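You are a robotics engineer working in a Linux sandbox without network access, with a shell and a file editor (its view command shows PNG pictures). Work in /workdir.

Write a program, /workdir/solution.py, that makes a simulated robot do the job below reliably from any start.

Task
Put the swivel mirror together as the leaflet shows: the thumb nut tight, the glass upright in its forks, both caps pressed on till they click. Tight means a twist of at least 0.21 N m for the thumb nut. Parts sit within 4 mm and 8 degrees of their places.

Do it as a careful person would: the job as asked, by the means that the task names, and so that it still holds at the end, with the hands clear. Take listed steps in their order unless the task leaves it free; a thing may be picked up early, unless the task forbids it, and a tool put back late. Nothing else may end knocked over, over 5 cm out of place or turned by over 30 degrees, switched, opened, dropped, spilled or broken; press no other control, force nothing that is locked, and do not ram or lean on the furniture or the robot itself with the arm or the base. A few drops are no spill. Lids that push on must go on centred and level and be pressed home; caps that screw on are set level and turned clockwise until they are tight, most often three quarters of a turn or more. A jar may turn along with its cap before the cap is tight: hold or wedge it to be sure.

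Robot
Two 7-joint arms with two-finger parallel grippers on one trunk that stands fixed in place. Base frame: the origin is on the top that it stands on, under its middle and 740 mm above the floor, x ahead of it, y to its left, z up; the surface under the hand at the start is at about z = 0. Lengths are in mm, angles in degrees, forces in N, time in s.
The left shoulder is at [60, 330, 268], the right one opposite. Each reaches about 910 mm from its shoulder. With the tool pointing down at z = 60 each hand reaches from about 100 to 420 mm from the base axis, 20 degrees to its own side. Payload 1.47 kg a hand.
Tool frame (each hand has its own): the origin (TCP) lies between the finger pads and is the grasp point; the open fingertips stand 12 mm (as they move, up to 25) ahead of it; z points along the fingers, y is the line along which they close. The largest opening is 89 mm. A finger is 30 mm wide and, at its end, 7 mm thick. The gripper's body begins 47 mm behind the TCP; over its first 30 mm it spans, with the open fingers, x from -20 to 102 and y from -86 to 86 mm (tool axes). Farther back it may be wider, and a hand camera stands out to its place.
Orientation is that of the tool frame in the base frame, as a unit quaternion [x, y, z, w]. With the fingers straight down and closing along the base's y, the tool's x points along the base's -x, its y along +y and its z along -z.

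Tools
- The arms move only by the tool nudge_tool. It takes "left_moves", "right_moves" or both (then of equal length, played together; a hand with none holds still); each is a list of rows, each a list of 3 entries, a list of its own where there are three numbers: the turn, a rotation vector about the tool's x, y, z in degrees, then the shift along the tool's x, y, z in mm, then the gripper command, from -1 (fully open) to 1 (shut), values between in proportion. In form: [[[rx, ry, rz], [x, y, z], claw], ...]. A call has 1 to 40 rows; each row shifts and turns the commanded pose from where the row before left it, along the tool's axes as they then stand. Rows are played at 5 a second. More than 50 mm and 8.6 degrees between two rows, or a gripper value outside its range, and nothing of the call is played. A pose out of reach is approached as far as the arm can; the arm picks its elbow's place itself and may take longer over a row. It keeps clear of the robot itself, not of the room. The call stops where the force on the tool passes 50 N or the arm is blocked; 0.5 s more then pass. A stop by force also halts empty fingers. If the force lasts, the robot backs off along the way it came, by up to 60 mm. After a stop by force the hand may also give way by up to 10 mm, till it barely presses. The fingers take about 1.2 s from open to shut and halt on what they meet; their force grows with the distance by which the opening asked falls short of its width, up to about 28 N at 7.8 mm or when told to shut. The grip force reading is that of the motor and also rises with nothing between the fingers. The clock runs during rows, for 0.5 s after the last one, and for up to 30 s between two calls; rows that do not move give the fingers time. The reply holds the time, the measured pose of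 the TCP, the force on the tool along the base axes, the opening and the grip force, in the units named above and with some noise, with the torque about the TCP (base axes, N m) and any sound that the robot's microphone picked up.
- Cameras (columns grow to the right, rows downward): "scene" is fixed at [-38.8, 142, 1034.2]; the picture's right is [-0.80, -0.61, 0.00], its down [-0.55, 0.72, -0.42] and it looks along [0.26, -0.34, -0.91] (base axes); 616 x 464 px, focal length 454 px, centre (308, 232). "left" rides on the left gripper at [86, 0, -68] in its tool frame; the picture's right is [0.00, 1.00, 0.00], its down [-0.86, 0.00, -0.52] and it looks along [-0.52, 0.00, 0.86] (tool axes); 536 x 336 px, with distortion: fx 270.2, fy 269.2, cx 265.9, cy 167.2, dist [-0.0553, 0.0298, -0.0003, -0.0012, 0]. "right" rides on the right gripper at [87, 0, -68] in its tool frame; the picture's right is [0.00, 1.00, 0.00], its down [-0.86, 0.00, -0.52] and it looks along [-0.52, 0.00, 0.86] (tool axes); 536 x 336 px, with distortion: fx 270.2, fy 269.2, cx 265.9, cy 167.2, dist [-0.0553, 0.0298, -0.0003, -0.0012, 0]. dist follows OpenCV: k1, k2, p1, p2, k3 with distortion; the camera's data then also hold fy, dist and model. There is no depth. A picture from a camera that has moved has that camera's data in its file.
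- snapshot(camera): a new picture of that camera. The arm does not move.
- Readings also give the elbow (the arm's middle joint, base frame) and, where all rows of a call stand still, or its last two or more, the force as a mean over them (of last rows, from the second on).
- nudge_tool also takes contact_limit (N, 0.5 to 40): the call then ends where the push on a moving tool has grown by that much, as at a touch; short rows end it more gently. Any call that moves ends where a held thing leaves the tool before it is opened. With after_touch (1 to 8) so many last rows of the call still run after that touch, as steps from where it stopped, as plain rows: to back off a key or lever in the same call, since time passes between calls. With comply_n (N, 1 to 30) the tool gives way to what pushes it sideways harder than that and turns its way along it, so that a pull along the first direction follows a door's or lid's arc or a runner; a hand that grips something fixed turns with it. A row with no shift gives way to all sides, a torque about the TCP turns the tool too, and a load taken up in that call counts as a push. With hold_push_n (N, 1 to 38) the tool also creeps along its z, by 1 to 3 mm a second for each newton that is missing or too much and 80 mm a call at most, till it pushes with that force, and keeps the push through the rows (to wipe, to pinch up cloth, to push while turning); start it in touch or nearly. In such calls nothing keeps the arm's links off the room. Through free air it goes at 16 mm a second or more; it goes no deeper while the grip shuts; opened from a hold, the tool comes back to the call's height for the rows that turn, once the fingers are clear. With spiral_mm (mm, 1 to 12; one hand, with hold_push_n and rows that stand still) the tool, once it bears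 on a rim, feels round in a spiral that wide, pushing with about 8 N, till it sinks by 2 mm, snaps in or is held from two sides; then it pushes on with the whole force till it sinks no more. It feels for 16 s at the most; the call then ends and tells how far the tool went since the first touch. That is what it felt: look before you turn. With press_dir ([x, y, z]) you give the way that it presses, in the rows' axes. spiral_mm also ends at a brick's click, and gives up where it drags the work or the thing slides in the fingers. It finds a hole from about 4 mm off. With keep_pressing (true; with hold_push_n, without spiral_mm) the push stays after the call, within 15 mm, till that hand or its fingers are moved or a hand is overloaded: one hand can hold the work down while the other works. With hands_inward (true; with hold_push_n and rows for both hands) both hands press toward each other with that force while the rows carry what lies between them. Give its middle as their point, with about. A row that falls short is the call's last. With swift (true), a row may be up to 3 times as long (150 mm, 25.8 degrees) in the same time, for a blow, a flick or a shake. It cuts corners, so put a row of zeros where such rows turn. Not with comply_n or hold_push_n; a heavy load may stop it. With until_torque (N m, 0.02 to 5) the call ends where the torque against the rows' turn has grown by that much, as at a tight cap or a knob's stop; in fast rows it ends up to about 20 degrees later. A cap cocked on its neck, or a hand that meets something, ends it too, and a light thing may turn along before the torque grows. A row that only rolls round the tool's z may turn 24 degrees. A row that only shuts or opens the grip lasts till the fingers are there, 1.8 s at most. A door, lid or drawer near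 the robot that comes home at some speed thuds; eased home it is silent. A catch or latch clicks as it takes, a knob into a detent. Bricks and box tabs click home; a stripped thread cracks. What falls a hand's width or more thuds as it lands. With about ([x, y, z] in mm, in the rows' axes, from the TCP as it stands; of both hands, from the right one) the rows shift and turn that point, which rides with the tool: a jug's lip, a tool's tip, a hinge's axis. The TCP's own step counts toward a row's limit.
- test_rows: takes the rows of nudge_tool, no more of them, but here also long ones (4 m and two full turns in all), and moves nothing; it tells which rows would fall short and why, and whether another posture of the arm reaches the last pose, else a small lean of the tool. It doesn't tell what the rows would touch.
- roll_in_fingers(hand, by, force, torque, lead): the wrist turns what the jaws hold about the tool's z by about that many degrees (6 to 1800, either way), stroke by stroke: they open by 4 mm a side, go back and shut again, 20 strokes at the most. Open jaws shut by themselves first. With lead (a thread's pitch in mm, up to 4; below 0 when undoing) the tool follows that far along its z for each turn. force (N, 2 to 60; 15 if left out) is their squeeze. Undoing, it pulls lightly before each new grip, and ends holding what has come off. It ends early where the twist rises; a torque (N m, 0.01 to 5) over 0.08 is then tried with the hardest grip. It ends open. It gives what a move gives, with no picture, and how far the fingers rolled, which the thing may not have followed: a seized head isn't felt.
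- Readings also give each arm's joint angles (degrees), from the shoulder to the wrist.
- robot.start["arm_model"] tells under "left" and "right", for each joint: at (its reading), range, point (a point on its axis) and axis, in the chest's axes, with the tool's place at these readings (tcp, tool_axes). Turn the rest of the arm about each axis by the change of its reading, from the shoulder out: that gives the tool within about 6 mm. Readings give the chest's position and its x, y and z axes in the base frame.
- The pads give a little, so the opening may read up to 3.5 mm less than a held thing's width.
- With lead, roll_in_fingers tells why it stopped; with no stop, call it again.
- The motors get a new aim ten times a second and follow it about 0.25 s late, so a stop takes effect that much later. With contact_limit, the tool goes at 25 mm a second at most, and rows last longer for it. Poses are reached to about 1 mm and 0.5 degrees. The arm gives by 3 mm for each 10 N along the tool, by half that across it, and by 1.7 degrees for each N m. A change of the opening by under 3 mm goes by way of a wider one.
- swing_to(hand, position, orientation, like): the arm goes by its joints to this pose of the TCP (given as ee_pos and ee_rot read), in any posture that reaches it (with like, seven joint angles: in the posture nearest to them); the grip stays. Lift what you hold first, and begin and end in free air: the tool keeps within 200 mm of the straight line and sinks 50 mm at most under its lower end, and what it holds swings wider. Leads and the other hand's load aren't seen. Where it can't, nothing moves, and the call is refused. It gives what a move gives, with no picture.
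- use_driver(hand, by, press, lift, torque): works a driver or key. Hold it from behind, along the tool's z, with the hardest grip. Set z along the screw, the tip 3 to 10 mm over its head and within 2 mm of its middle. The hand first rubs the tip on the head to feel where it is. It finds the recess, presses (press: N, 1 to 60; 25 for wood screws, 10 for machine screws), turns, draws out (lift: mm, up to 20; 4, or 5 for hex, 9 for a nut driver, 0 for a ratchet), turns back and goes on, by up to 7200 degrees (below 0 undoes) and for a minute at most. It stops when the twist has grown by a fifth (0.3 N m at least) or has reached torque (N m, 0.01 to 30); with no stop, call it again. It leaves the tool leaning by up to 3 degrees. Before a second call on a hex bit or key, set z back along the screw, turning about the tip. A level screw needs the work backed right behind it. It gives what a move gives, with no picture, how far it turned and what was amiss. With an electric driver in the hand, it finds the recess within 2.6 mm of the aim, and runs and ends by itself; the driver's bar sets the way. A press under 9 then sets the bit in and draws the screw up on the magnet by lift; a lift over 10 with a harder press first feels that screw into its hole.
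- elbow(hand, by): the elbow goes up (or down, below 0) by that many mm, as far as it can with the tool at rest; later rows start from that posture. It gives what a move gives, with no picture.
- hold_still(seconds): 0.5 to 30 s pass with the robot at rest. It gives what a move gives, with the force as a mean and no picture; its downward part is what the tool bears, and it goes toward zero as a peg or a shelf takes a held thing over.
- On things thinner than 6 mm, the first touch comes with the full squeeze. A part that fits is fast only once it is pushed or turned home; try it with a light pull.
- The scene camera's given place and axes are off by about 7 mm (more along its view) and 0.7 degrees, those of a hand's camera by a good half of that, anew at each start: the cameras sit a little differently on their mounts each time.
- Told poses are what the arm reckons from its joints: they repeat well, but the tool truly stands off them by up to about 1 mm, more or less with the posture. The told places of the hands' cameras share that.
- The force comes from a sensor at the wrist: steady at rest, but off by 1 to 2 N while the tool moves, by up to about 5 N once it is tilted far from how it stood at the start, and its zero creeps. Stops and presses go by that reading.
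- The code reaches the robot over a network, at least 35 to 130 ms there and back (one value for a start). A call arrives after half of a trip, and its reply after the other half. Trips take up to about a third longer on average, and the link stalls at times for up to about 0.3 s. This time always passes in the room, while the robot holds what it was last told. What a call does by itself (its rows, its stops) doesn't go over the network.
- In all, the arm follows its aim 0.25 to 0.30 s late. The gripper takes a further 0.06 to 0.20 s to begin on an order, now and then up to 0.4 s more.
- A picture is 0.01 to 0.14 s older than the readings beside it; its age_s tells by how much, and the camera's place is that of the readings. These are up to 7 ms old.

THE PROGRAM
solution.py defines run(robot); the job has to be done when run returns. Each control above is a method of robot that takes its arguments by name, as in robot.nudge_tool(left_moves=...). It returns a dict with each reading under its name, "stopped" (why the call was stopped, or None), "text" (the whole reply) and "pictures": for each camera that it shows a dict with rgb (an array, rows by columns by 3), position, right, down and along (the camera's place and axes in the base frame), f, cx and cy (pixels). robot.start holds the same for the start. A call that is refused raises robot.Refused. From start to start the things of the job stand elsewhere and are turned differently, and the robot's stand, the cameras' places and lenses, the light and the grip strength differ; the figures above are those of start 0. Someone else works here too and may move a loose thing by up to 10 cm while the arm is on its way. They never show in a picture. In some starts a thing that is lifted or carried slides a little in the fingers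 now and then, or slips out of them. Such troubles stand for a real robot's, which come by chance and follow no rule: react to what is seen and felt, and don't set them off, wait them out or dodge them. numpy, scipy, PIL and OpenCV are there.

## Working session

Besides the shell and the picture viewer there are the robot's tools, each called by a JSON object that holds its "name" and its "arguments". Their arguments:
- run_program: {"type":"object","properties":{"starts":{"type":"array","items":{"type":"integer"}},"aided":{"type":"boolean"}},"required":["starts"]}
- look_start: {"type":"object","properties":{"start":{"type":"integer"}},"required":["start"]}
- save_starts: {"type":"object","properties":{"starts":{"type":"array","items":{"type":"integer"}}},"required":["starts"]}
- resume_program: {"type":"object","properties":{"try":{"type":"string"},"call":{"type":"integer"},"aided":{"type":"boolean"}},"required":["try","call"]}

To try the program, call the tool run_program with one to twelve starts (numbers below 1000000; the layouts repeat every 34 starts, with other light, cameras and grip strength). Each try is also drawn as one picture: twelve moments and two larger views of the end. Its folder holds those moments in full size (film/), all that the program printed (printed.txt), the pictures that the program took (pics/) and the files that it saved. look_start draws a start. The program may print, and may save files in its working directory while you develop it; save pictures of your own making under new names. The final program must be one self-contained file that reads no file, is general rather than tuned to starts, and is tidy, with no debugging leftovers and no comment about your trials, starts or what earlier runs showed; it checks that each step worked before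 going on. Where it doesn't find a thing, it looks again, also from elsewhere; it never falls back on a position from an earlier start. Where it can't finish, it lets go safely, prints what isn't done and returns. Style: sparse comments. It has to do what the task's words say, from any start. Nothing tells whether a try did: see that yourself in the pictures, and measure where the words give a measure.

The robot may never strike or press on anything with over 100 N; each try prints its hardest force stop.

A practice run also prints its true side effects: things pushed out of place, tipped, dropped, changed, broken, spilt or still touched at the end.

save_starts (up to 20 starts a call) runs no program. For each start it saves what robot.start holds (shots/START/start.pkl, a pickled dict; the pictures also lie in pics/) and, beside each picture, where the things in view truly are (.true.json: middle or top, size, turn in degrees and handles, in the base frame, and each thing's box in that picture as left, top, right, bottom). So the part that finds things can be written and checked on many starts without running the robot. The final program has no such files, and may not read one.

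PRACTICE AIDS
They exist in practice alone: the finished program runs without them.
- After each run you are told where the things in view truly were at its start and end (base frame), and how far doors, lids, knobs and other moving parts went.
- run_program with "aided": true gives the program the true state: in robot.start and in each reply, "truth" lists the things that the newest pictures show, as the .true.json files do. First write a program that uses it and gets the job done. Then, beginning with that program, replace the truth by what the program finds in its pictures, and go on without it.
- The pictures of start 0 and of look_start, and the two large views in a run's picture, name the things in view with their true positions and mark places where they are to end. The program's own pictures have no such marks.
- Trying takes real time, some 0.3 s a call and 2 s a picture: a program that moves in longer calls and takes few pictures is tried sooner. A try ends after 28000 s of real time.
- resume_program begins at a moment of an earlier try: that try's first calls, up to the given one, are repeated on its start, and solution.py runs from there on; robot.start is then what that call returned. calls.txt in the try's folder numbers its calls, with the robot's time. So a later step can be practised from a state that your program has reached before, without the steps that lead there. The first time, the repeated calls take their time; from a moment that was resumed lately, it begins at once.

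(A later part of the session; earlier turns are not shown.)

{"name": "run_program", "arguments": {"starts": [102,103,109,114,115,116,117,118,119,120,121,122], "aided": true}}

```text
start 102: the program ran to its end; ended at 650 s after 382 calls; force stops 0; side effects: none; picture: runs/016_start102/film.png
truly, at the start (base frame, mm): mirror foot middle [203.0, -139.0, 62.0], turned -161.0 degrees; trinket dish middle [308.0, 195.0, 9.0], turned 119.0 degrees; stem sleeve middle [77.0, -95.0, 30.0], turned 19.0 degrees; cross bar middle [378.0, -71.0, 8.0], turned -124.0 degrees; fork post middle [207.0, -341.0, 61.0], turned -97.0 degrees; fork post middle [199.0, -404.0, 61.0], turned -97.0 degrees; round mirror middle [347.0, -440.0, 64.0], turned -83.0 degrees; post cap middle [205.0, -263.0, 11.0], turned 102.0 degrees; post cap middle [415.0, -367.0, 11.0], turned -47.0 degrees; leaflet middle [604.0, -66.0, 133.0], turned -86.0 degrees; mirror holder middle [348.0, -440.0, 15.0], turned -83.0 degrees
truly, at the end (base frame, mm): mirror foot middle [201.0, -139.0, 62.0], turned -162.0 degrees; trinket dish middle [201.0, -139.0, 27.0], turned 32.0 degrees; stem sleeve middle [201.0, -139.0, 66.0], turned 120.0 degrees; cross bar middle [201.0, -139.0, 104.0], turned -142.0 degrees; fork post middle [259.0, -93.0, 154.0], turned 38.0 degrees; fork post middle [143.0, -184.0, 154.0], turned 38.0 degrees; round mirror middle [202.0, -138.0, 194.0], turned 38.0 degrees; thumb nut middle [201.0, -139.0, 119.0], turned 23.0 degrees; post cap middle [143.0, -184.0, 214.0], turned 132.0 degrees; post cap middle [259.0, -93.0, 214.0], turned -1.0 degrees; post holder middle [203.0, -373.0, 9.0], turned -97.0 degrees
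the cross bar is not where it was
The mirror is put together.

start 103: the program ran to its end; ended at 698 s after 478 calls; force stops 0; side effects: none; picture: runs/016_start103/film.png
truly, at the start (base frame, mm): mirror foot middle [470.0, -102.0, 62.0], turned 56.0 degrees; trinket dish middle [255.0, -143.0, 9.0], turned 87.0 degrees; stem sleeve middle [145.0, -207.0, 30.0], turned 164.0 degrees; cross bar middle [293.0, 34.0, 8.0], turned 67.0 degrees; fork post middle [657.0, 30.0, 61.0], turned -31.0 degrees; fork post middle [712.0, -3.0, 61.0], turned -31.0 degrees; round mirror middle [612.0, 135.0, 64.0], turned 9.0 degrees; thumb nut middle [103.0, 43.0, 8.0], turned -14.0 degrees; post cap middle [870.0, -37.0, 11.0], turned 178.0 degrees; post cap middle [591.0, -170.0, 11.0], turned -58.0 degrees; leaflet middle [425.0, 320.0, 133.0], turned -5.0 degrees; mirror holder middle [613.0, 135.0, 15.0], turned 9.0 degrees; post holder middle [685.0, 13.0, 9.0], turned -31.0 degrees
truly, at the end (base frame, mm): mirror foot middle [472.0, -104.0, 62.0], turned 51.0 degrees; trinket dish middle [472.0, -104.0, 27.0], turned 107.0 degrees; stem sleeve middle [472.0, -104.0, 66.0], turned -87.0 degrees; cross bar middle [472.0, -105.0, 104.0], turned 15.0 degrees; fork post middle [401.0, -124.0, 154.0], turned 15.0 degrees; fork post middle [544.0, -85.0, 154.0], turned 15.0 degrees; round mirror middle [474.0, -104.0, 194.0], turned 15.0 degrees; thumb nut middle [472.0, -104.0, 119.0], turned 2.0 degrees; post cap middle [401.0, -124.0, 214.0], turned 162.0 degrees; post cap middle [544.0, -85.0, 214.0], turned -100.0 degrees; leaflet middle [425.0, 320.0, 133.0], turned -5.0 degrees; mirror holder middle [612.0, 135.0, 15.0], turned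 9.0 degrees; post holder middle [684.0, 14.0, 9.0], turned -31.0 degrees
the glass doesn't stay upright
The mirror is put together.

start 109: the program ran to its end; ended at 713 s after 390 calls; force stops 0; side effects: none; picture: runs/016_start109/film.png
truly, at the start (base frame, mm): mirror foot middle [450.0, 21.0, 62.0], turned -92.0 degrees; trinket dish middle [495.0, -167.0, 9.0], turned 123.0 degrees; stem sleeve middle [260.0, -21.0, 30.0], turned 55.0 degrees; cross bar middle [234.0, 101.0, 8.0], turned -27.0 degrees; fork post middle [633.0, -106.0, 61.0], turned 15.0 degrees; fork post middle [694.0, -90.0, 61.0], turned 15.0 degrees; round mirror middle [824.0, 19.0, 64.0], turned 10.0 degrees; thumb nut middle [301.0, -137.0, 8.0], turned -84.0 degrees; post cap middle [568.0, -5.0, 11.0], turned -169.0 degrees; post cap middle [677.0, 22.0, 11.0], turned 34.0 degrees; leaflet middle [587.0, 311.0, 133.0], turned 1.0 degrees; post holder middle [664.0, -98.0, 9.0], turned 15.0 degrees
truly, at the end (base frame, mm): mirror foot middle [450.0, 22.0, 62.0], turned -82.0 degrees; trinket dish middle [450.0, 23.0, 27.0], turned 148.0 degrees; stem sleeve middle [450.0, 23.0, 66.0], turned 53.0 degrees; cross bar middle [450.0, 23.0, 104.0], turned -110.0 degrees; fork post middle [425.0, -47.0, 154.0], turned 70.0 degrees; fork post middle [475.0, 92.0, 154.0], turned 70.0 degrees; round mirror middle [450.0, 22.0, 194.0], turned 70.0 degrees; thumb nut middle [450.0, 22.0, 119.0], turned 85.0 degrees; post cap middle [475.0, 93.0, 214.0], turned -158.0 degrees; post cap middle [425.0, -47.0, 214.0], turned -48.0 degrees; leaflet middle [587.0, 311.0, 133.0], turned 1.0 degrees; post holder middle [663.0, -98.0, 9.0], turned 15.0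 degrees
The mirror is put together.

start 114: the program ran to its end; ended at 717 s after 418 calls; force stops 0; side effects: none; picture: runs/016_start114/film.png
truly, at the start (base frame, mm): mirror foot middle [305.0, -276.0, 62.0], turned -143.0 degrees; trinket dish middle [93.0, 153.0, 9.0], turned 38.0 degrees; stem sleeve middle [381.0, -99.0, 30.0], turned 48.0 degrees; cross bar middle [267.0, 43.0, 8.0], turned -141.0 degrees; fork post middle [443.0, -369.0, 61.0], turned -35.0 degrees; fork post middle [495.0, -405.0, 61.0], turned -35.0 degrees; round mirror middle [605.0, -331.0, 64.0], turned -60.0 degrees; post cap middle [450.0, -192.0, 11.0], turned 68.0 degrees; post cap middle [664.0, -496.0, 11.0], turned -76.0 degrees; leaflet middle [651.0, 33.0, 133.0], turned -43.0 degrees; post holder middle [469.0, -387.0, 9.0], turned -35.0 degrees; mirror holder middle [605.0, -331.0, 15.0], turned -60.0 degrees
truly, at the end (base frame, mm): mirror foot middle [314.0, -278.0, 62.0], turned -146.0 degrees; trinket dish middle [314.0, -278.0, 27.0], turned 160.0 degrees; stem sleeve middle [314.0, -278.0, 66.0], turned 36.0 degrees; cross bar middle [314.0, -279.0, 104.0], turned 176.0 degrees; fork post middle [240.0, -274.0, 154.0], turned -3.0 degrees; fork post middle [388.0, -283.0, 154.0], turned -3.0 degrees; round mirror middle [314.0, -278.0, 194.0], turned -4.0 degrees; thumb nut middle [314.0, -278.0, 119.0], turned -4.0 degrees; post cap middle [389.0, -283.0, 214.0], turned 58.0 degrees; post cap middle [240.0, -274.0, 214.0], turned -84.0 degrees; post holder middle [468.0, -386.0, 9.0], turned -35.0 degrees
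the thumb nut slipped out of the right hand
the post doesn't go in
The mirror is put together.

start 115: the program ran to its end; ended at 1140 s after 885 calls; force stops 0; side effects: none; picture: runs/016_start115/film.png
truly, at the start (base frame, mm): mirror foot middle [543.0, 61.0, 62.0], turned 128.0 degrees; trinket dish middle [493.0, -203.0, 9.0], turned 32.0 degrees; stem sleeve middle [471.0, -90.0, 30.0], turned -117.0 degrees; cross bar middle [278.0, 100.0, 8.0], turned 16.0 degrees; fork post middle [615.0, -210.0, 61.0], turned 5.0 degrees; fork post middle [678.0, -204.0, 61.0], turned 5.0 degrees; round mirror middle [813.0, 66.0, 64.0], turned 2.0 degrees; thumb nut middle [303.0, 28.0, 8.0], turned -108.0 degrees; post cap middle [527.0, -86.0, 11.0], turned 54.0 degrees; post cap middle [826.0, 201.0, 11.0], turned -54.0 degrees; leaflet middle [537.0, 301.0, 133.0], turned -9.0 degrees; post holder middle [647.0, -207.0, 9.0], turned 5.0 degrees
truly, at the end (base frame, mm): mirror foot middle [543.0, 59.0, 62.0], turned 128.0 degrees; trinket dish middle [543.0, 59.0, 27.0], turned 56.0 degrees; stem sleeve middle [543.0, 59.0, 66.0], turned -88.0 degrees; cross bar middle [544.0, 59.0, 104.0], turned -40.0 degrees; fork post middle [487.0, 106.0, 154.0], turned -40.0 degrees; fork post middle [601.0, 11.0, 154.0], turned -40.0 degrees; round mirror middle [544.0, 58.0, 194.0], turned -40.0 degrees; thumb nut middle [543.0, 59.0, 119.0], turned 56.0 degrees; post cap middle [487.0, 106.0, 214.0], turned 47.0 degrees; post cap middle [601.0, 11.0, 214.0], turned -105.0 degrees; leaflet middle [537.0, 301.0, 133.0], turned -9.0 degrees; mirror holder middle [813.0, 65.0, 15.0], turned 2.0 degrees
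the foot is not where it was
the cap didn't click
the cap didn't click
the cap didn't click
the cap didn't click
The mirror is put together.

start 116: the program ran to its end; ended at 688 s after 407 calls; force stops 0; side effects: none; picture: runs/016_start116/film.png
truly, at the start (base frame, mm): mirror foot middle [216.0, -79.0, 62.0], turned 75.0 degrees; trinket dish middle [291.0, 454.0, 9.0], turned 60.0 degrees; stem sleeve middle [203.0, 240.0, 30.0], turned 2.0 degrees; cross bar middle [238.0, 101.0, 8.0], turned 87.0 degrees; fork post middle [241.0, -205.0, 61.0], turned -68.0 degrees; fork post middle [265.0, -265.0, 61.0], turned -68.0 degrees; round mirror middle [355.0, -300.0, 64.0], turned -91.0 degrees; thumb nut middle [410.0, 90.0, 8.0], turned 74.0 degrees; post cap middle [300.0, -393.0, 11.0], turned 136.0 degrees; post cap middle [123.0, -208.0, 11.0], turned -20.0 degrees; leaflet middle [579.0, -122.0, 133.0], turned -87.0 degrees; mirror holder middle [355.0, -301.0, 15.0], turned -91.0 degrees; post holder middle [253.0, -235.0, 9.0], turned -68.0 degrees; clipboard middle [580.0, -530.0, 9.0], turned -96.0 degrees
truly, at the end (base frame, mm): mirror foot middle [211.0, -69.0, 62.0], turned 69.0 degrees; trinket dish middle [211.0, -69.0, 27.0], turned -109.0 degrees; stem sleeve middle [211.0, -70.0, 66.0], turned -33.0 degrees; cross bar middle [212.0, -69.0, 104.0], turned 54.0 degrees; fork post middle [168.0, -129.0, 154.0], turned -126.0 degrees; fork post middle [255.0, -9.0, 154.0], turned -125.0 degrees; round mirror middle [212.0, -68.0, 194.0], turned -126.0 degrees; thumb nut middle [211.0, -69.0, 119.0], turned -144.0 degrees; post cap middle [168.0, -129.0, 214.0], turned -179.0 degrees; post cap middle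 [255.0, -9.0, 214.0], turned 3.0 degrees; post holder middle [253.0, -235.0, 9.0], turned -68.0 degrees; mirror holder middle [354.0, -301.0, 15.0], turned -92.0 degrees
the cap is not where it was
The mirror is put together.

start 117: the program ran to its end; ended at 178 s after 120 calls; force stops 0; side effects: none; picture: runs/016_start117/film.png
truly, at the start (base frame, mm): mirror foot middle [163.0, -129.0, 62.0], turned 11.0 degrees; trinket dish middle [199.0, 127.0, 9.0], turned 82.0 degrees; stem sleeve middle [217.0, 271.0, 30.0], turned -63.0 degrees; cross bar middle [359.0, 114.0, 8.0], turned -73.0 degrees; fork post middle [232.0, -263.0, 61.0], turned -107.0 degrees; fork post middle [213.0, -324.0, 61.0], turned -107.0 degrees; round mirror middle [420.0, -348.0, 64.0], turned -74.0 degrees; thumb nut middle [280.0, 19.0, 8.0], turned 32.0 degrees; post cap middle [251.0, -494.0, 11.0], turned 82.0 degrees; post cap middle [394.0, -230.0, 11.0], turned 142.0 degrees; mirror holder middle [420.0, -348.0, 15.0], turned -74.0 degrees; leaflet middle [629.0, -147.0, 133.0], turned -103.0 degrees; clipboard middle [630.0, -580.0, 9.0], turned -96.0 degrees; post holder middle [222.0, -293.0, 9.0], turned -107.0 degrees
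truly, at the end (base frame, mm): mirror foot middle [163.0, -129.0, 62.0], turned 11.0 degrees; trinket dish middle [630.0, -354.0, 12.0], turned -32.0 degrees; stem sleeve middle [217.0, 271.0, 30.0], turned -63.0 degrees; cross bar middle [359.0, 114.0, 8.0], turned -73.0 degrees; fork post middle [232.0, -263.0, 61.0], turned -107.0 degrees; fork post middle [213.0, -324.0, 61.0], turned -107.0 degrees; round mirror middle [420.0, -348.0, 64.0], turned -74.0 degrees; thumb nut middle [280.0, 19.0, 8.0], turned 32.0 degrees; post cap middle [251.0, -494.0, 11.0], turned 82.0 degrees; post cap middle [394.0, -230.0, 11.0], turned 142.0 degrees; leaflet middle [632.0, -149.0, 133.0], turned -102.0 degrees; mirror holder middle [420.0, -348.0, 15.0], turned -74.0 degrees; clipboard middle [630.0, -580.0, 9.0], turned -96.0 degrees
the dish is not where it was
the foot is not where it was
the foot is not where it was
the dish slipped out of the right hand
the right arm was held up on its way: stopped (right hand): the held thing left the tool; the commanded pose is now the measured one
the dish can't be brought to its place
the dish can't be brought to its place
the dish can't be brought to its place
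Not done: fit the dish; fit the sleeve; fit the cross bar; fit the thumb nut; tighten the thumb nut; fit the post; fit the post; fit the glass; fit the cap; fit the cap; set the glass upright

start 118: the program ran to its end; ended at 233 s after 170 calls; force stops 0; side effects: none; picture: runs/016_start118/film.png
truly, at the start (base frame, mm): mirror foot middle [416.0, -118.0, 62.0], turned -160.0 degrees; trinket dish middle [245.0, 140.0, 9.0], turned 34.0 degrees; stem sleeve middle [440.0, 53.0, 30.0], turned -31.0 degrees; cross bar middle [367.0, 415.0, 8.0], turned -115.0 degrees; fork post middle [163.0, -158.0, 61.0], turned -91.0 degrees; fork post middle [163.0, -222.0, 61.0], turned -91.0 degrees; round mirror middle [367.0, -335.0, 64.0], turned -80.0 degrees; thumb nut middle [459.0, 211.0, 8.0], turned 76.0 degrees; post cap middle [477.0, -279.0, 11.0], turned -133.0 degrees; post cap middle [219.0, -392.0, 11.0], turned 87.0 degrees; leaflet middle [636.0, 7.0, 133.0], turned -84.0 degrees; mirror holder middle [367.0, -335.0, 15.0], turned -80.0 degrees; post holder middle [163.0, -190.0, 9.0], turned -91.0 degrees
truly, at the end (base frame, mm): mirror foot middle [416.0, -118.0, 62.0], turned -160.0 degrees; trinket dish middle [593.0, -331.0, 9.0], turned 54.0 degrees; stem sleeve middle [440.0, 53.0, 30.0], turned -31.0 degrees; cross bar middle [367.0, 415.0, 8.0], turned -115.0 degrees; fork post middle [163.0, -158.0, 61.0], turned -91.0 degrees; fork post middle [163.0, -222.0, 61.0], turned -91.0 degrees; round mirror middle [367.0, -335.0, 64.0], turned -80.0 degrees; thumb nut middle [459.0, 211.0, 8.0], turned 76.0 degrees; post cap middle [477.0, -279.0, 11.0], turned -133.0 degrees; mirror holder middle [367.0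, -335.0, 15.0], turned -80.0 degrees; clipboard middle [630.0, -580.0, 9.0], turned -96.0 degrees; leaflet middle [636.0, 7.0, 133.0], turned -84.0 degrees
the dish slipped out of the right hand
the dish is not where it was
the fingers met something beside the dish
the dish is not where it was
the dish slipped out of the right hand
the dish is not where it was
the dish is not where it was
the fingers met something beside the dish
Not done: fit the dish; fit the sleeve; fit the cross bar; fit the thumb nut; tighten the thumb nut; fit the post; fit the post; fit the glass; fit the cap; fit the cap; set the glass upright

start 119: the program ran to its end; ended at 613 s after 383 calls; force stops 0; side effects: none; picture: runs/016_start119/film.png
truly, at the start (base frame, mm): mirror foot middle [222.0, -231.0, 62.0], turned 162.0 degrees; trinket dish middle [536.0, 50.0, 9.0], turned -146.0 degrees; stem sleeve middle [421.0, -96.0, 30.0], turned -1.0 degrees; cross bar middle [297.0, 190.0, 8.0], turned -115.0 degrees; fork post middle [384.0, -223.0, 61.0], turned -76.0 degrees; fork post middle [399.0, -286.0, 61.0], turned -76.0 degrees; round mirror middle [377.0, -448.0, 64.0], turned -83.0 degrees; thumb nut middle [430.0, 219.0, 8.0], turned 36.0 degrees; post cap middle [198.0, -525.0, 11.0], turned -56.0 degrees; post cap middle [457.0, -435.0, 11.0], turned -1.0 degrees; mirror holder middle [377.0, -449.0, 15.0], turned -83.0 degrees; leaflet middle [603.0, -281.0, 133.0], turned -90.0 degrees; post holder middle [391.0, -254.0, 9.0], turned -76.0 degrees; clipboard middle [630.0, -680.0, 9.0], turned -96.0 degrees
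truly, at the end (base frame, mm): mirror foot middle [225.0, -234.0, 62.0], turned 151.0 degrees; trinket dish middle [225.0, -235.0, 27.0], turned 141.0 degrees; stem sleeve middle [226.0, -234.0, 66.0], turned 121.0 degrees; cross bar middle [226.0, -234.0, 104.0], turned 89.0 degrees; fork post middle [225.0, -308.0, 154.0], turned -91.0 degrees; fork post middle [227.0, -160.0, 154.0], turned -91.0 degrees; round mirror middle [226.0, -234.0, 194.0], turned 89.0 degrees; thumb nut middle [225.0, -234.0, 119.0], turned 150.0 degrees; post cap middle [227.0, -160.0, 214.0], turned 109.0 degrees; post cap middle [225.0, -308.0, 214.0], turned 119.0 degrees; post holder middle [391.0, -255.0, 9.0], turned -76.0 degrees; mirror holder middle [376.0, -449.0, 15.0], turned -83.0 degrees
the foot is not where it was
The mirror is put together.

start 120: the program ran to its end; ended at 437 s after 215 calls; force stops 0; side effects: none; picture: runs/016_start120/film.png
truly, at the start (base frame, mm): mirror foot middle [414.0, -185.0, 62.0], turned -34.0 degrees; trinket dish middle [201.0, -167.0, 9.0], turned -63.0 degrees; stem sleeve middle [167.0, 35.0, 30.0], turned -14.0 degrees; cross bar middle [450.0, 99.0, 8.0], turned 60.0 degrees; fork post middle [234.0, -424.0, 61.0], turned -119.0 degrees; fork post middle [203.0, -480.0, 61.0], turned -119.0 degrees; round mirror middle [354.0, -457.0, 64.0], turned -115.0 degrees; thumb nut middle [263.0, 81.0, 8.0], turned 153.0 degrees; post cap middle [436.0, -514.0, 11.0], turned 146.0 degrees; post cap middle [411.0, -644.0, 11.0], turned 95.0 degrees; leaflet middle [631.0, -291.0, 133.0], turned -91.0 degrees; post holder middle [218.0, -452.0, 9.0], turned -119.0 degrees
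truly, at the end (base frame, mm): mirror foot middle [414.0, -185.0, 62.0], turned -34.0 degrees; trinket dish middle [415.0, -184.0, 27.0], turned -47.0 degrees; stem sleeve middle [414.0, -184.0, 66.0], turned -71.0 degrees; cross bar middle [464.0, 90.0, 11.0], turned 54.0 degrees; fork post middle [234.0, -424.0, 61.0], turned -119.0 degrees; fork post middle [203.0, -480.0, 61.0], turned -119.0 degrees; round mirror middle [354.0, -457.0, 64.0], turned -115.0 degrees; thumb nut middle [263.0, 81.0, 8.0], turned 153.0 degrees; post cap middle [436.0, -514.0, 11.0], turned 146.0 degrees; post cap middle [411.0, -644.0, 11.0], turned 95.0 degrees; leaflet middle [631.0, -291.0, 133.0], turned -91.0 degrees
the cross bar slipped out of the right hand
the cross bar is not where it was
the cross bar is not where it was
the cross bar is not where it was
the cross bar is not where it was
the cross bar is not where it was
the cross bar is not where it was
the cross bar is not where it was
Not done: fit the cross bar; fit the thumb nut; tighten the thumb nut; fit the post; fit the post; fit the glass; fit the cap; fit the cap; set the glass upright

start 121: the program ran to its end; ended at 398 s after 168 calls; force stops 0; side effects: none; picture: runs/016_start121/film.png
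truly, at the start (base frame, mm): mirror foot middle [281.0, 170.0, 62.0], turned 155.0 degrees; trinket dish middle [382.0, 422.0, 9.0], turned 159.0 degrees; stem sleeve middle [273.0, 416.0, 30.0], turned -167.0 degrees; cross bar middle [223.0, 574.0, 8.0], turned -142.0 degrees; fork post middle [222.0, 32.0, 61.0], turned -92.0 degrees; fork post middle [219.0, -32.0, 61.0], turned -92.0 degrees; round mirror middle [531.0, -26.0, 64.0], turned -63.0 degrees; thumb nut middle [146.0, 264.0, 8.0], turned 60.0 degrees; post cap middle [350.0, 11.0, 11.0], turned 140.0 degrees; post cap middle [417.0, -29.0, 11.0], turned -25.0 degrees; mirror holder middle [531.0, -27.0, 15.0], turned -63.0 degrees; leaflet middle [609.0, 315.0, 133.0], turned -82.0 degrees; post holder middle [220.0, 0.0, 9.0], turned -92.0 degrees
truly, at the end (base frame, mm): mirror foot middle [281.0, 171.0, 62.0], turned 155.0 degrees; trinket dish middle [281.0, 171.0, 27.0], turned 111.0 degrees; stem sleeve middle [281.0, 171.0, 66.0], turned 133.0 degrees; cross bar middle [281.0, 171.0, 104.0], turned 160.0 degrees; fork post middle [222.0, 32.0, 61.0], turned -92.0 degrees; fork post middle [219.0, -32.0, 61.0], turned -92.0 degrees; round mirror middle [531.0, -26.0, 64.0], turned -63.0 degrees; thumb nut middle [146.0, 264.0, 8.0], turned 60.0 degrees; post cap middle [350.0, 11.0, 11.0], turned 140.0 degrees; post cap middle [417.0, -29.0, 11.0], turned -25.0 degrees; post holder middle [220.0, 0.0, 9.0], turned -92.0 degrees
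the left arm was held up on its way: None
the left arm was held up on its way: None
the left arm was held up on its way: None
the left arm was held up on its way: None
the left arm was held up on its way: None
the left arm was held up on its way: None
the left arm was held up on its way: None
the left arm was held up on its way: None
Not done: fit the thumb nut; tighten the thumb nut; fit the post; fit the post; fit the glass; fit the cap; fit the cap; set the glass upright

start 122: the program ran to its end; ended at 794 s after 501 calls; force stops 0; side effects: none; picture: runs/016_start122/film.png
truly, at the start (base frame, mm): mirror foot middle [353.0, 184.0, 62.0], turned 105.0 degrees; trinket dish middle [249.0, 480.0, 9.0], turned 77.0 degrees; stem sleeve middle [507.0, 216.0, 30.0], turned -86.0 degrees; cross bar middle [424.0, 550.0, 8.0], turned 49.0 degrees; fork post middle [139.0, 125.0, 61.0], turned -60.0 degrees; fork post middle [171.0, 70.0, 61.0], turned -60.0 degrees; round mirror middle [453.0, -33.0, 64.0], turned -87.0 degrees; post cap middle [465.0, 136.0, 11.0], turned -160.0 degrees; post cap middle [253.0, -39.0, 11.0], turned -5.0 degrees; mirror holder middle [453.0, -34.0, 15.0], turned -87.0 degrees; leaflet middle [652.0, 231.0, 133.0], turned -92.0 degrees; clipboard middle [630.0, -280.0, 9.0], turned -96.0 degrees
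truly, at the end (base frame, mm): mirror foot middle [353.0, 186.0, 62.0], turned 100.0 degrees; trinket dish middle [353.0, 185.0, 27.0], turned -151.0 degrees; cross bar middle [353.0, 185.0, 104.0], turned 36.0 degrees; fork post middle [293.0, 141.0, 154.0], turned 36.0 degrees; fork post middle [413.0, 229.0, 154.0], turned 36.0 degrees; round mirror middle [352.0, 185.0, 194.0], turned 36.0 degrees; thumb nut middle [353.0, 186.0, 119.0], turned -42.0 degrees; post cap middle [293.0, 141.0, 214.0], turned -166.0 degrees; post cap middle [413.0, 229.0, 214.0], turned -43.0 degrees; leaflet middle [652.0, 231.0, 133.0], turned -92.0 degrees; post holder middle [155.0, 97.0, 9.0], turned -60.0 degrees; mirror holder middle [453.0, -33.0, 15.0], turned -87.0 degrees
the cross bar is not where it was
the left arm took another posture
the glass doesn't stay upright
The mirror is put together.
```

```bash
cd /workdir && wc -l src/* && cat src/a_geom.py src/b_arm.py
```

```text
  147 src/a_geom.py
  122 src/b_arm.py
  343 src/c_move.py
  103 src/d_parts.py
  194 src/e_view.py
  195 src/f_table.py
  165 src/g_plan.py
  239 src/h_eyes.py
  286 src/i_job.py
 1794 total
"""Assembles the swivel mirror: dish, sleeve, cross bar, thumb nut, posts, glass, caps."""
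import math
import re
from contextlib import contextmanager, suppress
from dataclasses import dataclass
from functools import cached_property, partial
from itertools import product

import cv2
import numpy as np
from scipy.sparse.csgraph import dijkstra
from scipy.spatial.transform import Rotation

HANDS = ("left", "right")
X, Y, Z = np.eye(3)


class Trouble(Exception):
    """A step did not work; it may be tried again."""


class NoWay(Trouble):
    """An arm can't get to where it is wanted."""


# ---------------------------------------------------------------- geometry

def norm(v):
    return np.linalg.norm(v, axis=-1)


def unit(v):
    return v / np.maximum(norm(v), 1e-9)[..., None]


def turn(vector):
    return Rotation.from_rotvec(vector, degrees=True).as_matrix()


def turn_of(matrix):
    return Rotation.from_matrix(matrix).as_rotvec(degrees=True)


def frame(place=(0, 0, 0), axes=np.eye(3)):
    pose = np.eye(4)
    pose[:3, :3], pose[:3, 3] = axes, place
    return pose


def spin(vector):
    return frame(axes=turn(vector))


def inv(pose):
    return np.linalg.inv(pose)


def carry(pose, points):
    return np.asarray(points, float) @ pose[:3, :3].T + pose[:3, 3]


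def raised(pose, by):
    return frame(Z * by) @ pose


def heading(v):
    return math.degrees(math.atan2(v[1], v[0]))


def lean(v):
    """Angle between a unit vector and the vertical."""
    return math.degrees(math.acos(np.clip(v[2], -1, 1)))


def wrap(angle, period=360.0):
    return (angle + period / 2) % period - period / 2


@dataclass(eq=False)
class Solid:
    """A box, or a body of revolution about its own z."""
    pose: np.ndarray
    half: tuple
    is_round: bool
    corners: np.ndarray

    def at(self, pose):
        return Solid(pose @ self.pose, self.half, self.is_round, carry(pose, self.corners))

    def distance(self, points):
        p = np.abs((points - self.pose[:3, 3]) @ self.pose[:3, :3])
        if self.is_round:
            gaps = [np.hypot(p[..., 0], p[..., 1]) - self.half[0], p[..., 2] - self.half[2]]
        else:
            gaps = [p[..., i] - self.half[i] for i in range(3)]
        return np.sqrt(sum(np.maximum(g, 0) ** 2 for g in gaps)) + np.minimum(np.maximum.reduce(gaps), 0)

    def hides(self, points, eye):
        """Which of the lines from the points to the eye pass through it."""
        start = (points - self.pose[:3, 3]) @ self.pose[:3, :3]
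        way = (eye - points) @ self.pose[:3, :3] + 1e-9
        half = np.array(self.half) - 0.2
        middle, span = -start / way, half / np.abs(way)
        if self.is_round:
            square = (way[:, :2] ** 2).sum(1, keepdims=True)
            middle[:, :2] = -(start * way)[:, :2].sum(1, keepdims=True) / square
            inside = half[0] ** 2 - ((start + middle * way)[:, :2] ** 2).sum(1, keepdims=True)
            span[:, :2] = np.sqrt(np.maximum(inside, 0) / square)
        return np.maximum((middle - span).max(1), 0) < np.minimum((middle + span).min(1), 1)


def box(length, width, z0, z1, x=0.0, y=0.0):
    middle, half = (x, y, (z0 + z1) / 2), (length / 2, width / 2, (z1 - z0) / 2)
    return Solid(frame(middle), half, False, middle + np.array(list(product((-1, 1), repeat=3))) * half)


def lathe(*profile):
    """A convex body of revolution from (radius, height) pairs."""
    radii, heights = np.array(profile, float).T
    angles = np.linspace(0, 2 * math.pi, 48, endpoint=False)
    corners = np.vstack([np.c_[r * np.cos(angles), r * np.sin(angles), np.full(48, z)] for r, z in profile])
    return Solid(frame(Z * (heights.min() + heights.max()) / 2), (radii.max(), radii.max(), np.ptp(heights) / 2),
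                 True, corners)


def drum(radius, z0, z1, x=0.0, y=0.0):
    return lathe((radius, z0), (radius, z1)).at(frame((x, y, 0)))


def wall(yaw, distance):
    return box(600, 4000, 0, 1500, distance + 300).at(spin(Z * yaw))


def clearance(centres, radii, solids):
    """Least gap between the balls (..., n, 3) and the solids."""
    gap = np.full(centres.shape[:-2], 999.0)
    for solid in solids:
        gap = np.minimum(gap, (solid.distance(centres) - radii).min(-1))
    return gap


def ball_gap(centres, radii, others, other_radii):
    square = ((centres ** 2).sum(-1)[..., :, None] + (others ** 2).sum(-1)[..., None, :]
              - 2 * centres @ np.swapaxes(others, -1, -2))
    return (np.sqrt(np.maximum(square, 0)) - radii[:, None] - other_radii).min((-1, -2))


# ---------------------------------------------------------------- the robot's shape

FULL_OPENING = 89.0
ELBOW_ROOM = 125.0      # no wall stands nearer to a shoulder
MAST = [drum(48, 0, 100), box(170, 54, 85, 118, x=-28),
        drum(22, 0, 900).at(frame((-8, 0, 110), turn(Y * -14)))]


def tip_reach(opening):
    """How far the fingertips stand ahead of the TCP."""
    return float(np.interp(opening, (0, 20, 44, 66, 89), (23.6, 24.0, 22.5, 18.5, 11.0)))


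def pad_pose(opening):
    return frame(Z * (tip_reach(opening) - 8))


def hand_balls(opening):
    """The gripper with its camera as balls (x, y, z, radius) in the tool frame."""
    tip, pad = tip_reach(opening), opening / 2
    balls = []
    for side in (-1, 1):
        for x in (-11.5, 0, 11.5):
            balls += [(x, side * (pad + 3.5), tip - back, 3.8) for back in (3.3, 12, 22)]
        for x in (-8, 8):
            balls += [(x, side * (pad + 8), tip - back, 8) for back in (24, 38, 52)]
        balls += [(0, side * (pad + 24), tip - 68, 20), (0, side * (pad / 2 + 38), -75, 24),
                  (0, side * 15, -68, 21), (0, side * 22, -108, 37)]
    balls += [(0, 0, -145, 44), (94, 0, -80, 23), (72, 0, -106, 9), (55, 0, -120, 9), (-48, 0, -103, 30)]
    return np.array(balls, float)


class Chain:
    """Kinematics of one arm; postures are in degrees and come in batches."""

    def __init__(self, model, chest):
        self.zero = np.array(model["at"], float)
        self.low, self.high = np.array(model["range"], float).T
        self.points = carry(chest, model["point"])
        self.axes = unit(np.array(model["axis"], float) @ chest[:3, :3].T)
        axes = Rotation.from_matrix(np.array(model["tool_axes"], float).T).as_matrix()
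        self.tool = chest @ frame(model["tcp"], axes)
        self.shoulder = self.points[0]
        self.sense = np.sign(self.axes[0, 2])
        self.cross = np.cross(np.eye(3), self.axes[:, None, :])

    def forward(self, postures):
        angles = np.radians(np.atleast_2d(postures) - self.zero)
        sin, cos = np.sin(angles)[..., None, None], np.cos(angles)[..., None, None]
        steps = np.eye(3) + sin * self.cross + (1 - cos) * (self.cross @ self.cross)
        rot, shift = np.tile(np.eye(3), (len(angles), 1, 1)), np.zeros((len(angles), 3))
        points, axes = [], []
        for i in range(7):
            points.append(rot @ self.points[i] + shift)
            axes.append(rot @ self.axes[i])
            rot = rot @ steps[:, i]
            shift = points[-1] - rot @ self.points[i]
        tools = np.tile(np.eye(4), (len(angles), 1, 1))
        tools[:, :3, :3], tools[:, :3, 3] = rot, shift
        return tools @ self.tool, np.stack(points, 1), np.stack(axes, 1)

    def solve(self, goals, seeds, rounds=25, margin=3.0):
        """Postures near the seeds that reach the goals, and which of them do."""
        q = np.array(np.atleast_2d(seeds), float)
        goals = np.broadcast_to(goals, (len(q), 4, 4))
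        todo = np.arange(len(q))
        for _ in range(rounds):
            tools, points, axes = self.forward(q[todo])
            twist = Rotation.from_matrix(goals[todo, :3, :3] @ tools[:, :3, :3].transpose(0, 2, 1)).as_rotvec()
            error = np.hstack([(goals[todo, :3, 3] - tools[:, :3, 3]) / 300, twist])
            jac = np.concatenate([np.cross(axes, tools[:, None, :3, 3] - points) / 300, axes], 2)
            short = norm(error) > 4e-4
            todo, jac, error = todo[short], jac[short], error[short]
            if not len(todo):
                break
            damping = (1e-5 + 0.03 * norm(error) ** 2)[:, None, None] * np.eye(6)
            step = np.degrees(jac @ np.linalg.solve(jac.transpose(0, 2, 1) @ jac + damping, error[..., None]))[..., 0]
            q[todo] += step * np.minimum(1, 35 / np.abs(step).max(1, keepdims=True))
            q[:, :6] = np.clip(q[:, :6], self.low[:6] + margin, self.high[:6] - margin)
        q[:, 6] = wrap(q[:, 6])
        reached = (q[:, 6] > self.low[6] + margin) & (q[:, 6] < self.high[6] - margin)
        reached[todo] = False
        return q, reached

    def elbow_up(self, goals):
        """Seed postures with the arm in the upright plane through the wrist."""
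        way = goals[:, :3, 3] - 247 * goals[:, :3, 2] - self.shoulder
        bend = np.clip(np.hypot(way[:, 0], way[:, 1]) / 700, 0.3, 1)
        q = np.zeros((len(goals), 7))
        q[:, 0] = self.sense * np.degrees(np.arctan2(way[:, 1], way[:, 0]))
        q[:, 1], q[:, 3] = 130 * bend - 75, 215 - 150 * bend
        q[:, 5] = 180 - q[:, 1] - q[:, 3]
        tools, _, axes = self.forward(q)
        have, want = tools[:, :3, 1], goals[:, :3, 1]
        q[:, 6] = np.degrees(np.arctan2((np.cross(have, want) * axes[:, 6]).sum(1), (have * want).sum(1)))
        return q

    def link_balls(self, postures):
        """Tool poses, and the arm's links as balls from the shoulder out."""
        tools, p, a = self.forward(postures)
        a = self.sense * a
        shoulder, elbow, wrist, flange = p[:, 1], p[:, 3], p[:, 4], p[:, 6]
        upper, fore, ahead = unit(p[:, 2] - shoulder), a[:, 4], tools[:, :3, 2]
        balls = [(shoulder, 56), (shoulder + 72 * a[:, 1], 52),
                 (shoulder + 72 * a[:, 1] + 60 * upper, 48), (shoulder + 55 * a[:, 1] + 115 * upper, 50),
                 (shoulder + 125 * upper, 52), (shoulder + 190 * upper, 50), (shoulder + 245 * upper, 50),
                 (elbow, 56), (elbow - 55 * a[:, 3], 50), (wrist - 300 * fore - 50 * a[:, 3], 50),
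                 (wrist - 255 * fore, 50), (wrist - 200 * fore, 46), (wrist - 145 * fore, 46),
                 (wrist - 90 * fore + 35 * a[:, 5], 42), (wrist - 10 * fore + 50 * a[:, 5], 42),
                 (wrist, 50), (flange - 105 * ahead, 50), (flange - 50 * ahead, 44)]
        return tools, np.stack([b[0] for b in balls], 1), np.array([b[1] for b in balls], float)

    def shoulder_sweep(self):
        x, y, z = self.shoulder
        return drum(140, z - 60, z + 180, x, y)

    def column(self):
        x, y, z = self.shoulder
        return [drum(64, 0, 12, x, y), drum(48, 0, z, x, y), drum(60, z - 50, z + 56, x, y),
                box(50, 50, 15, 60, x - 65, y)]
```

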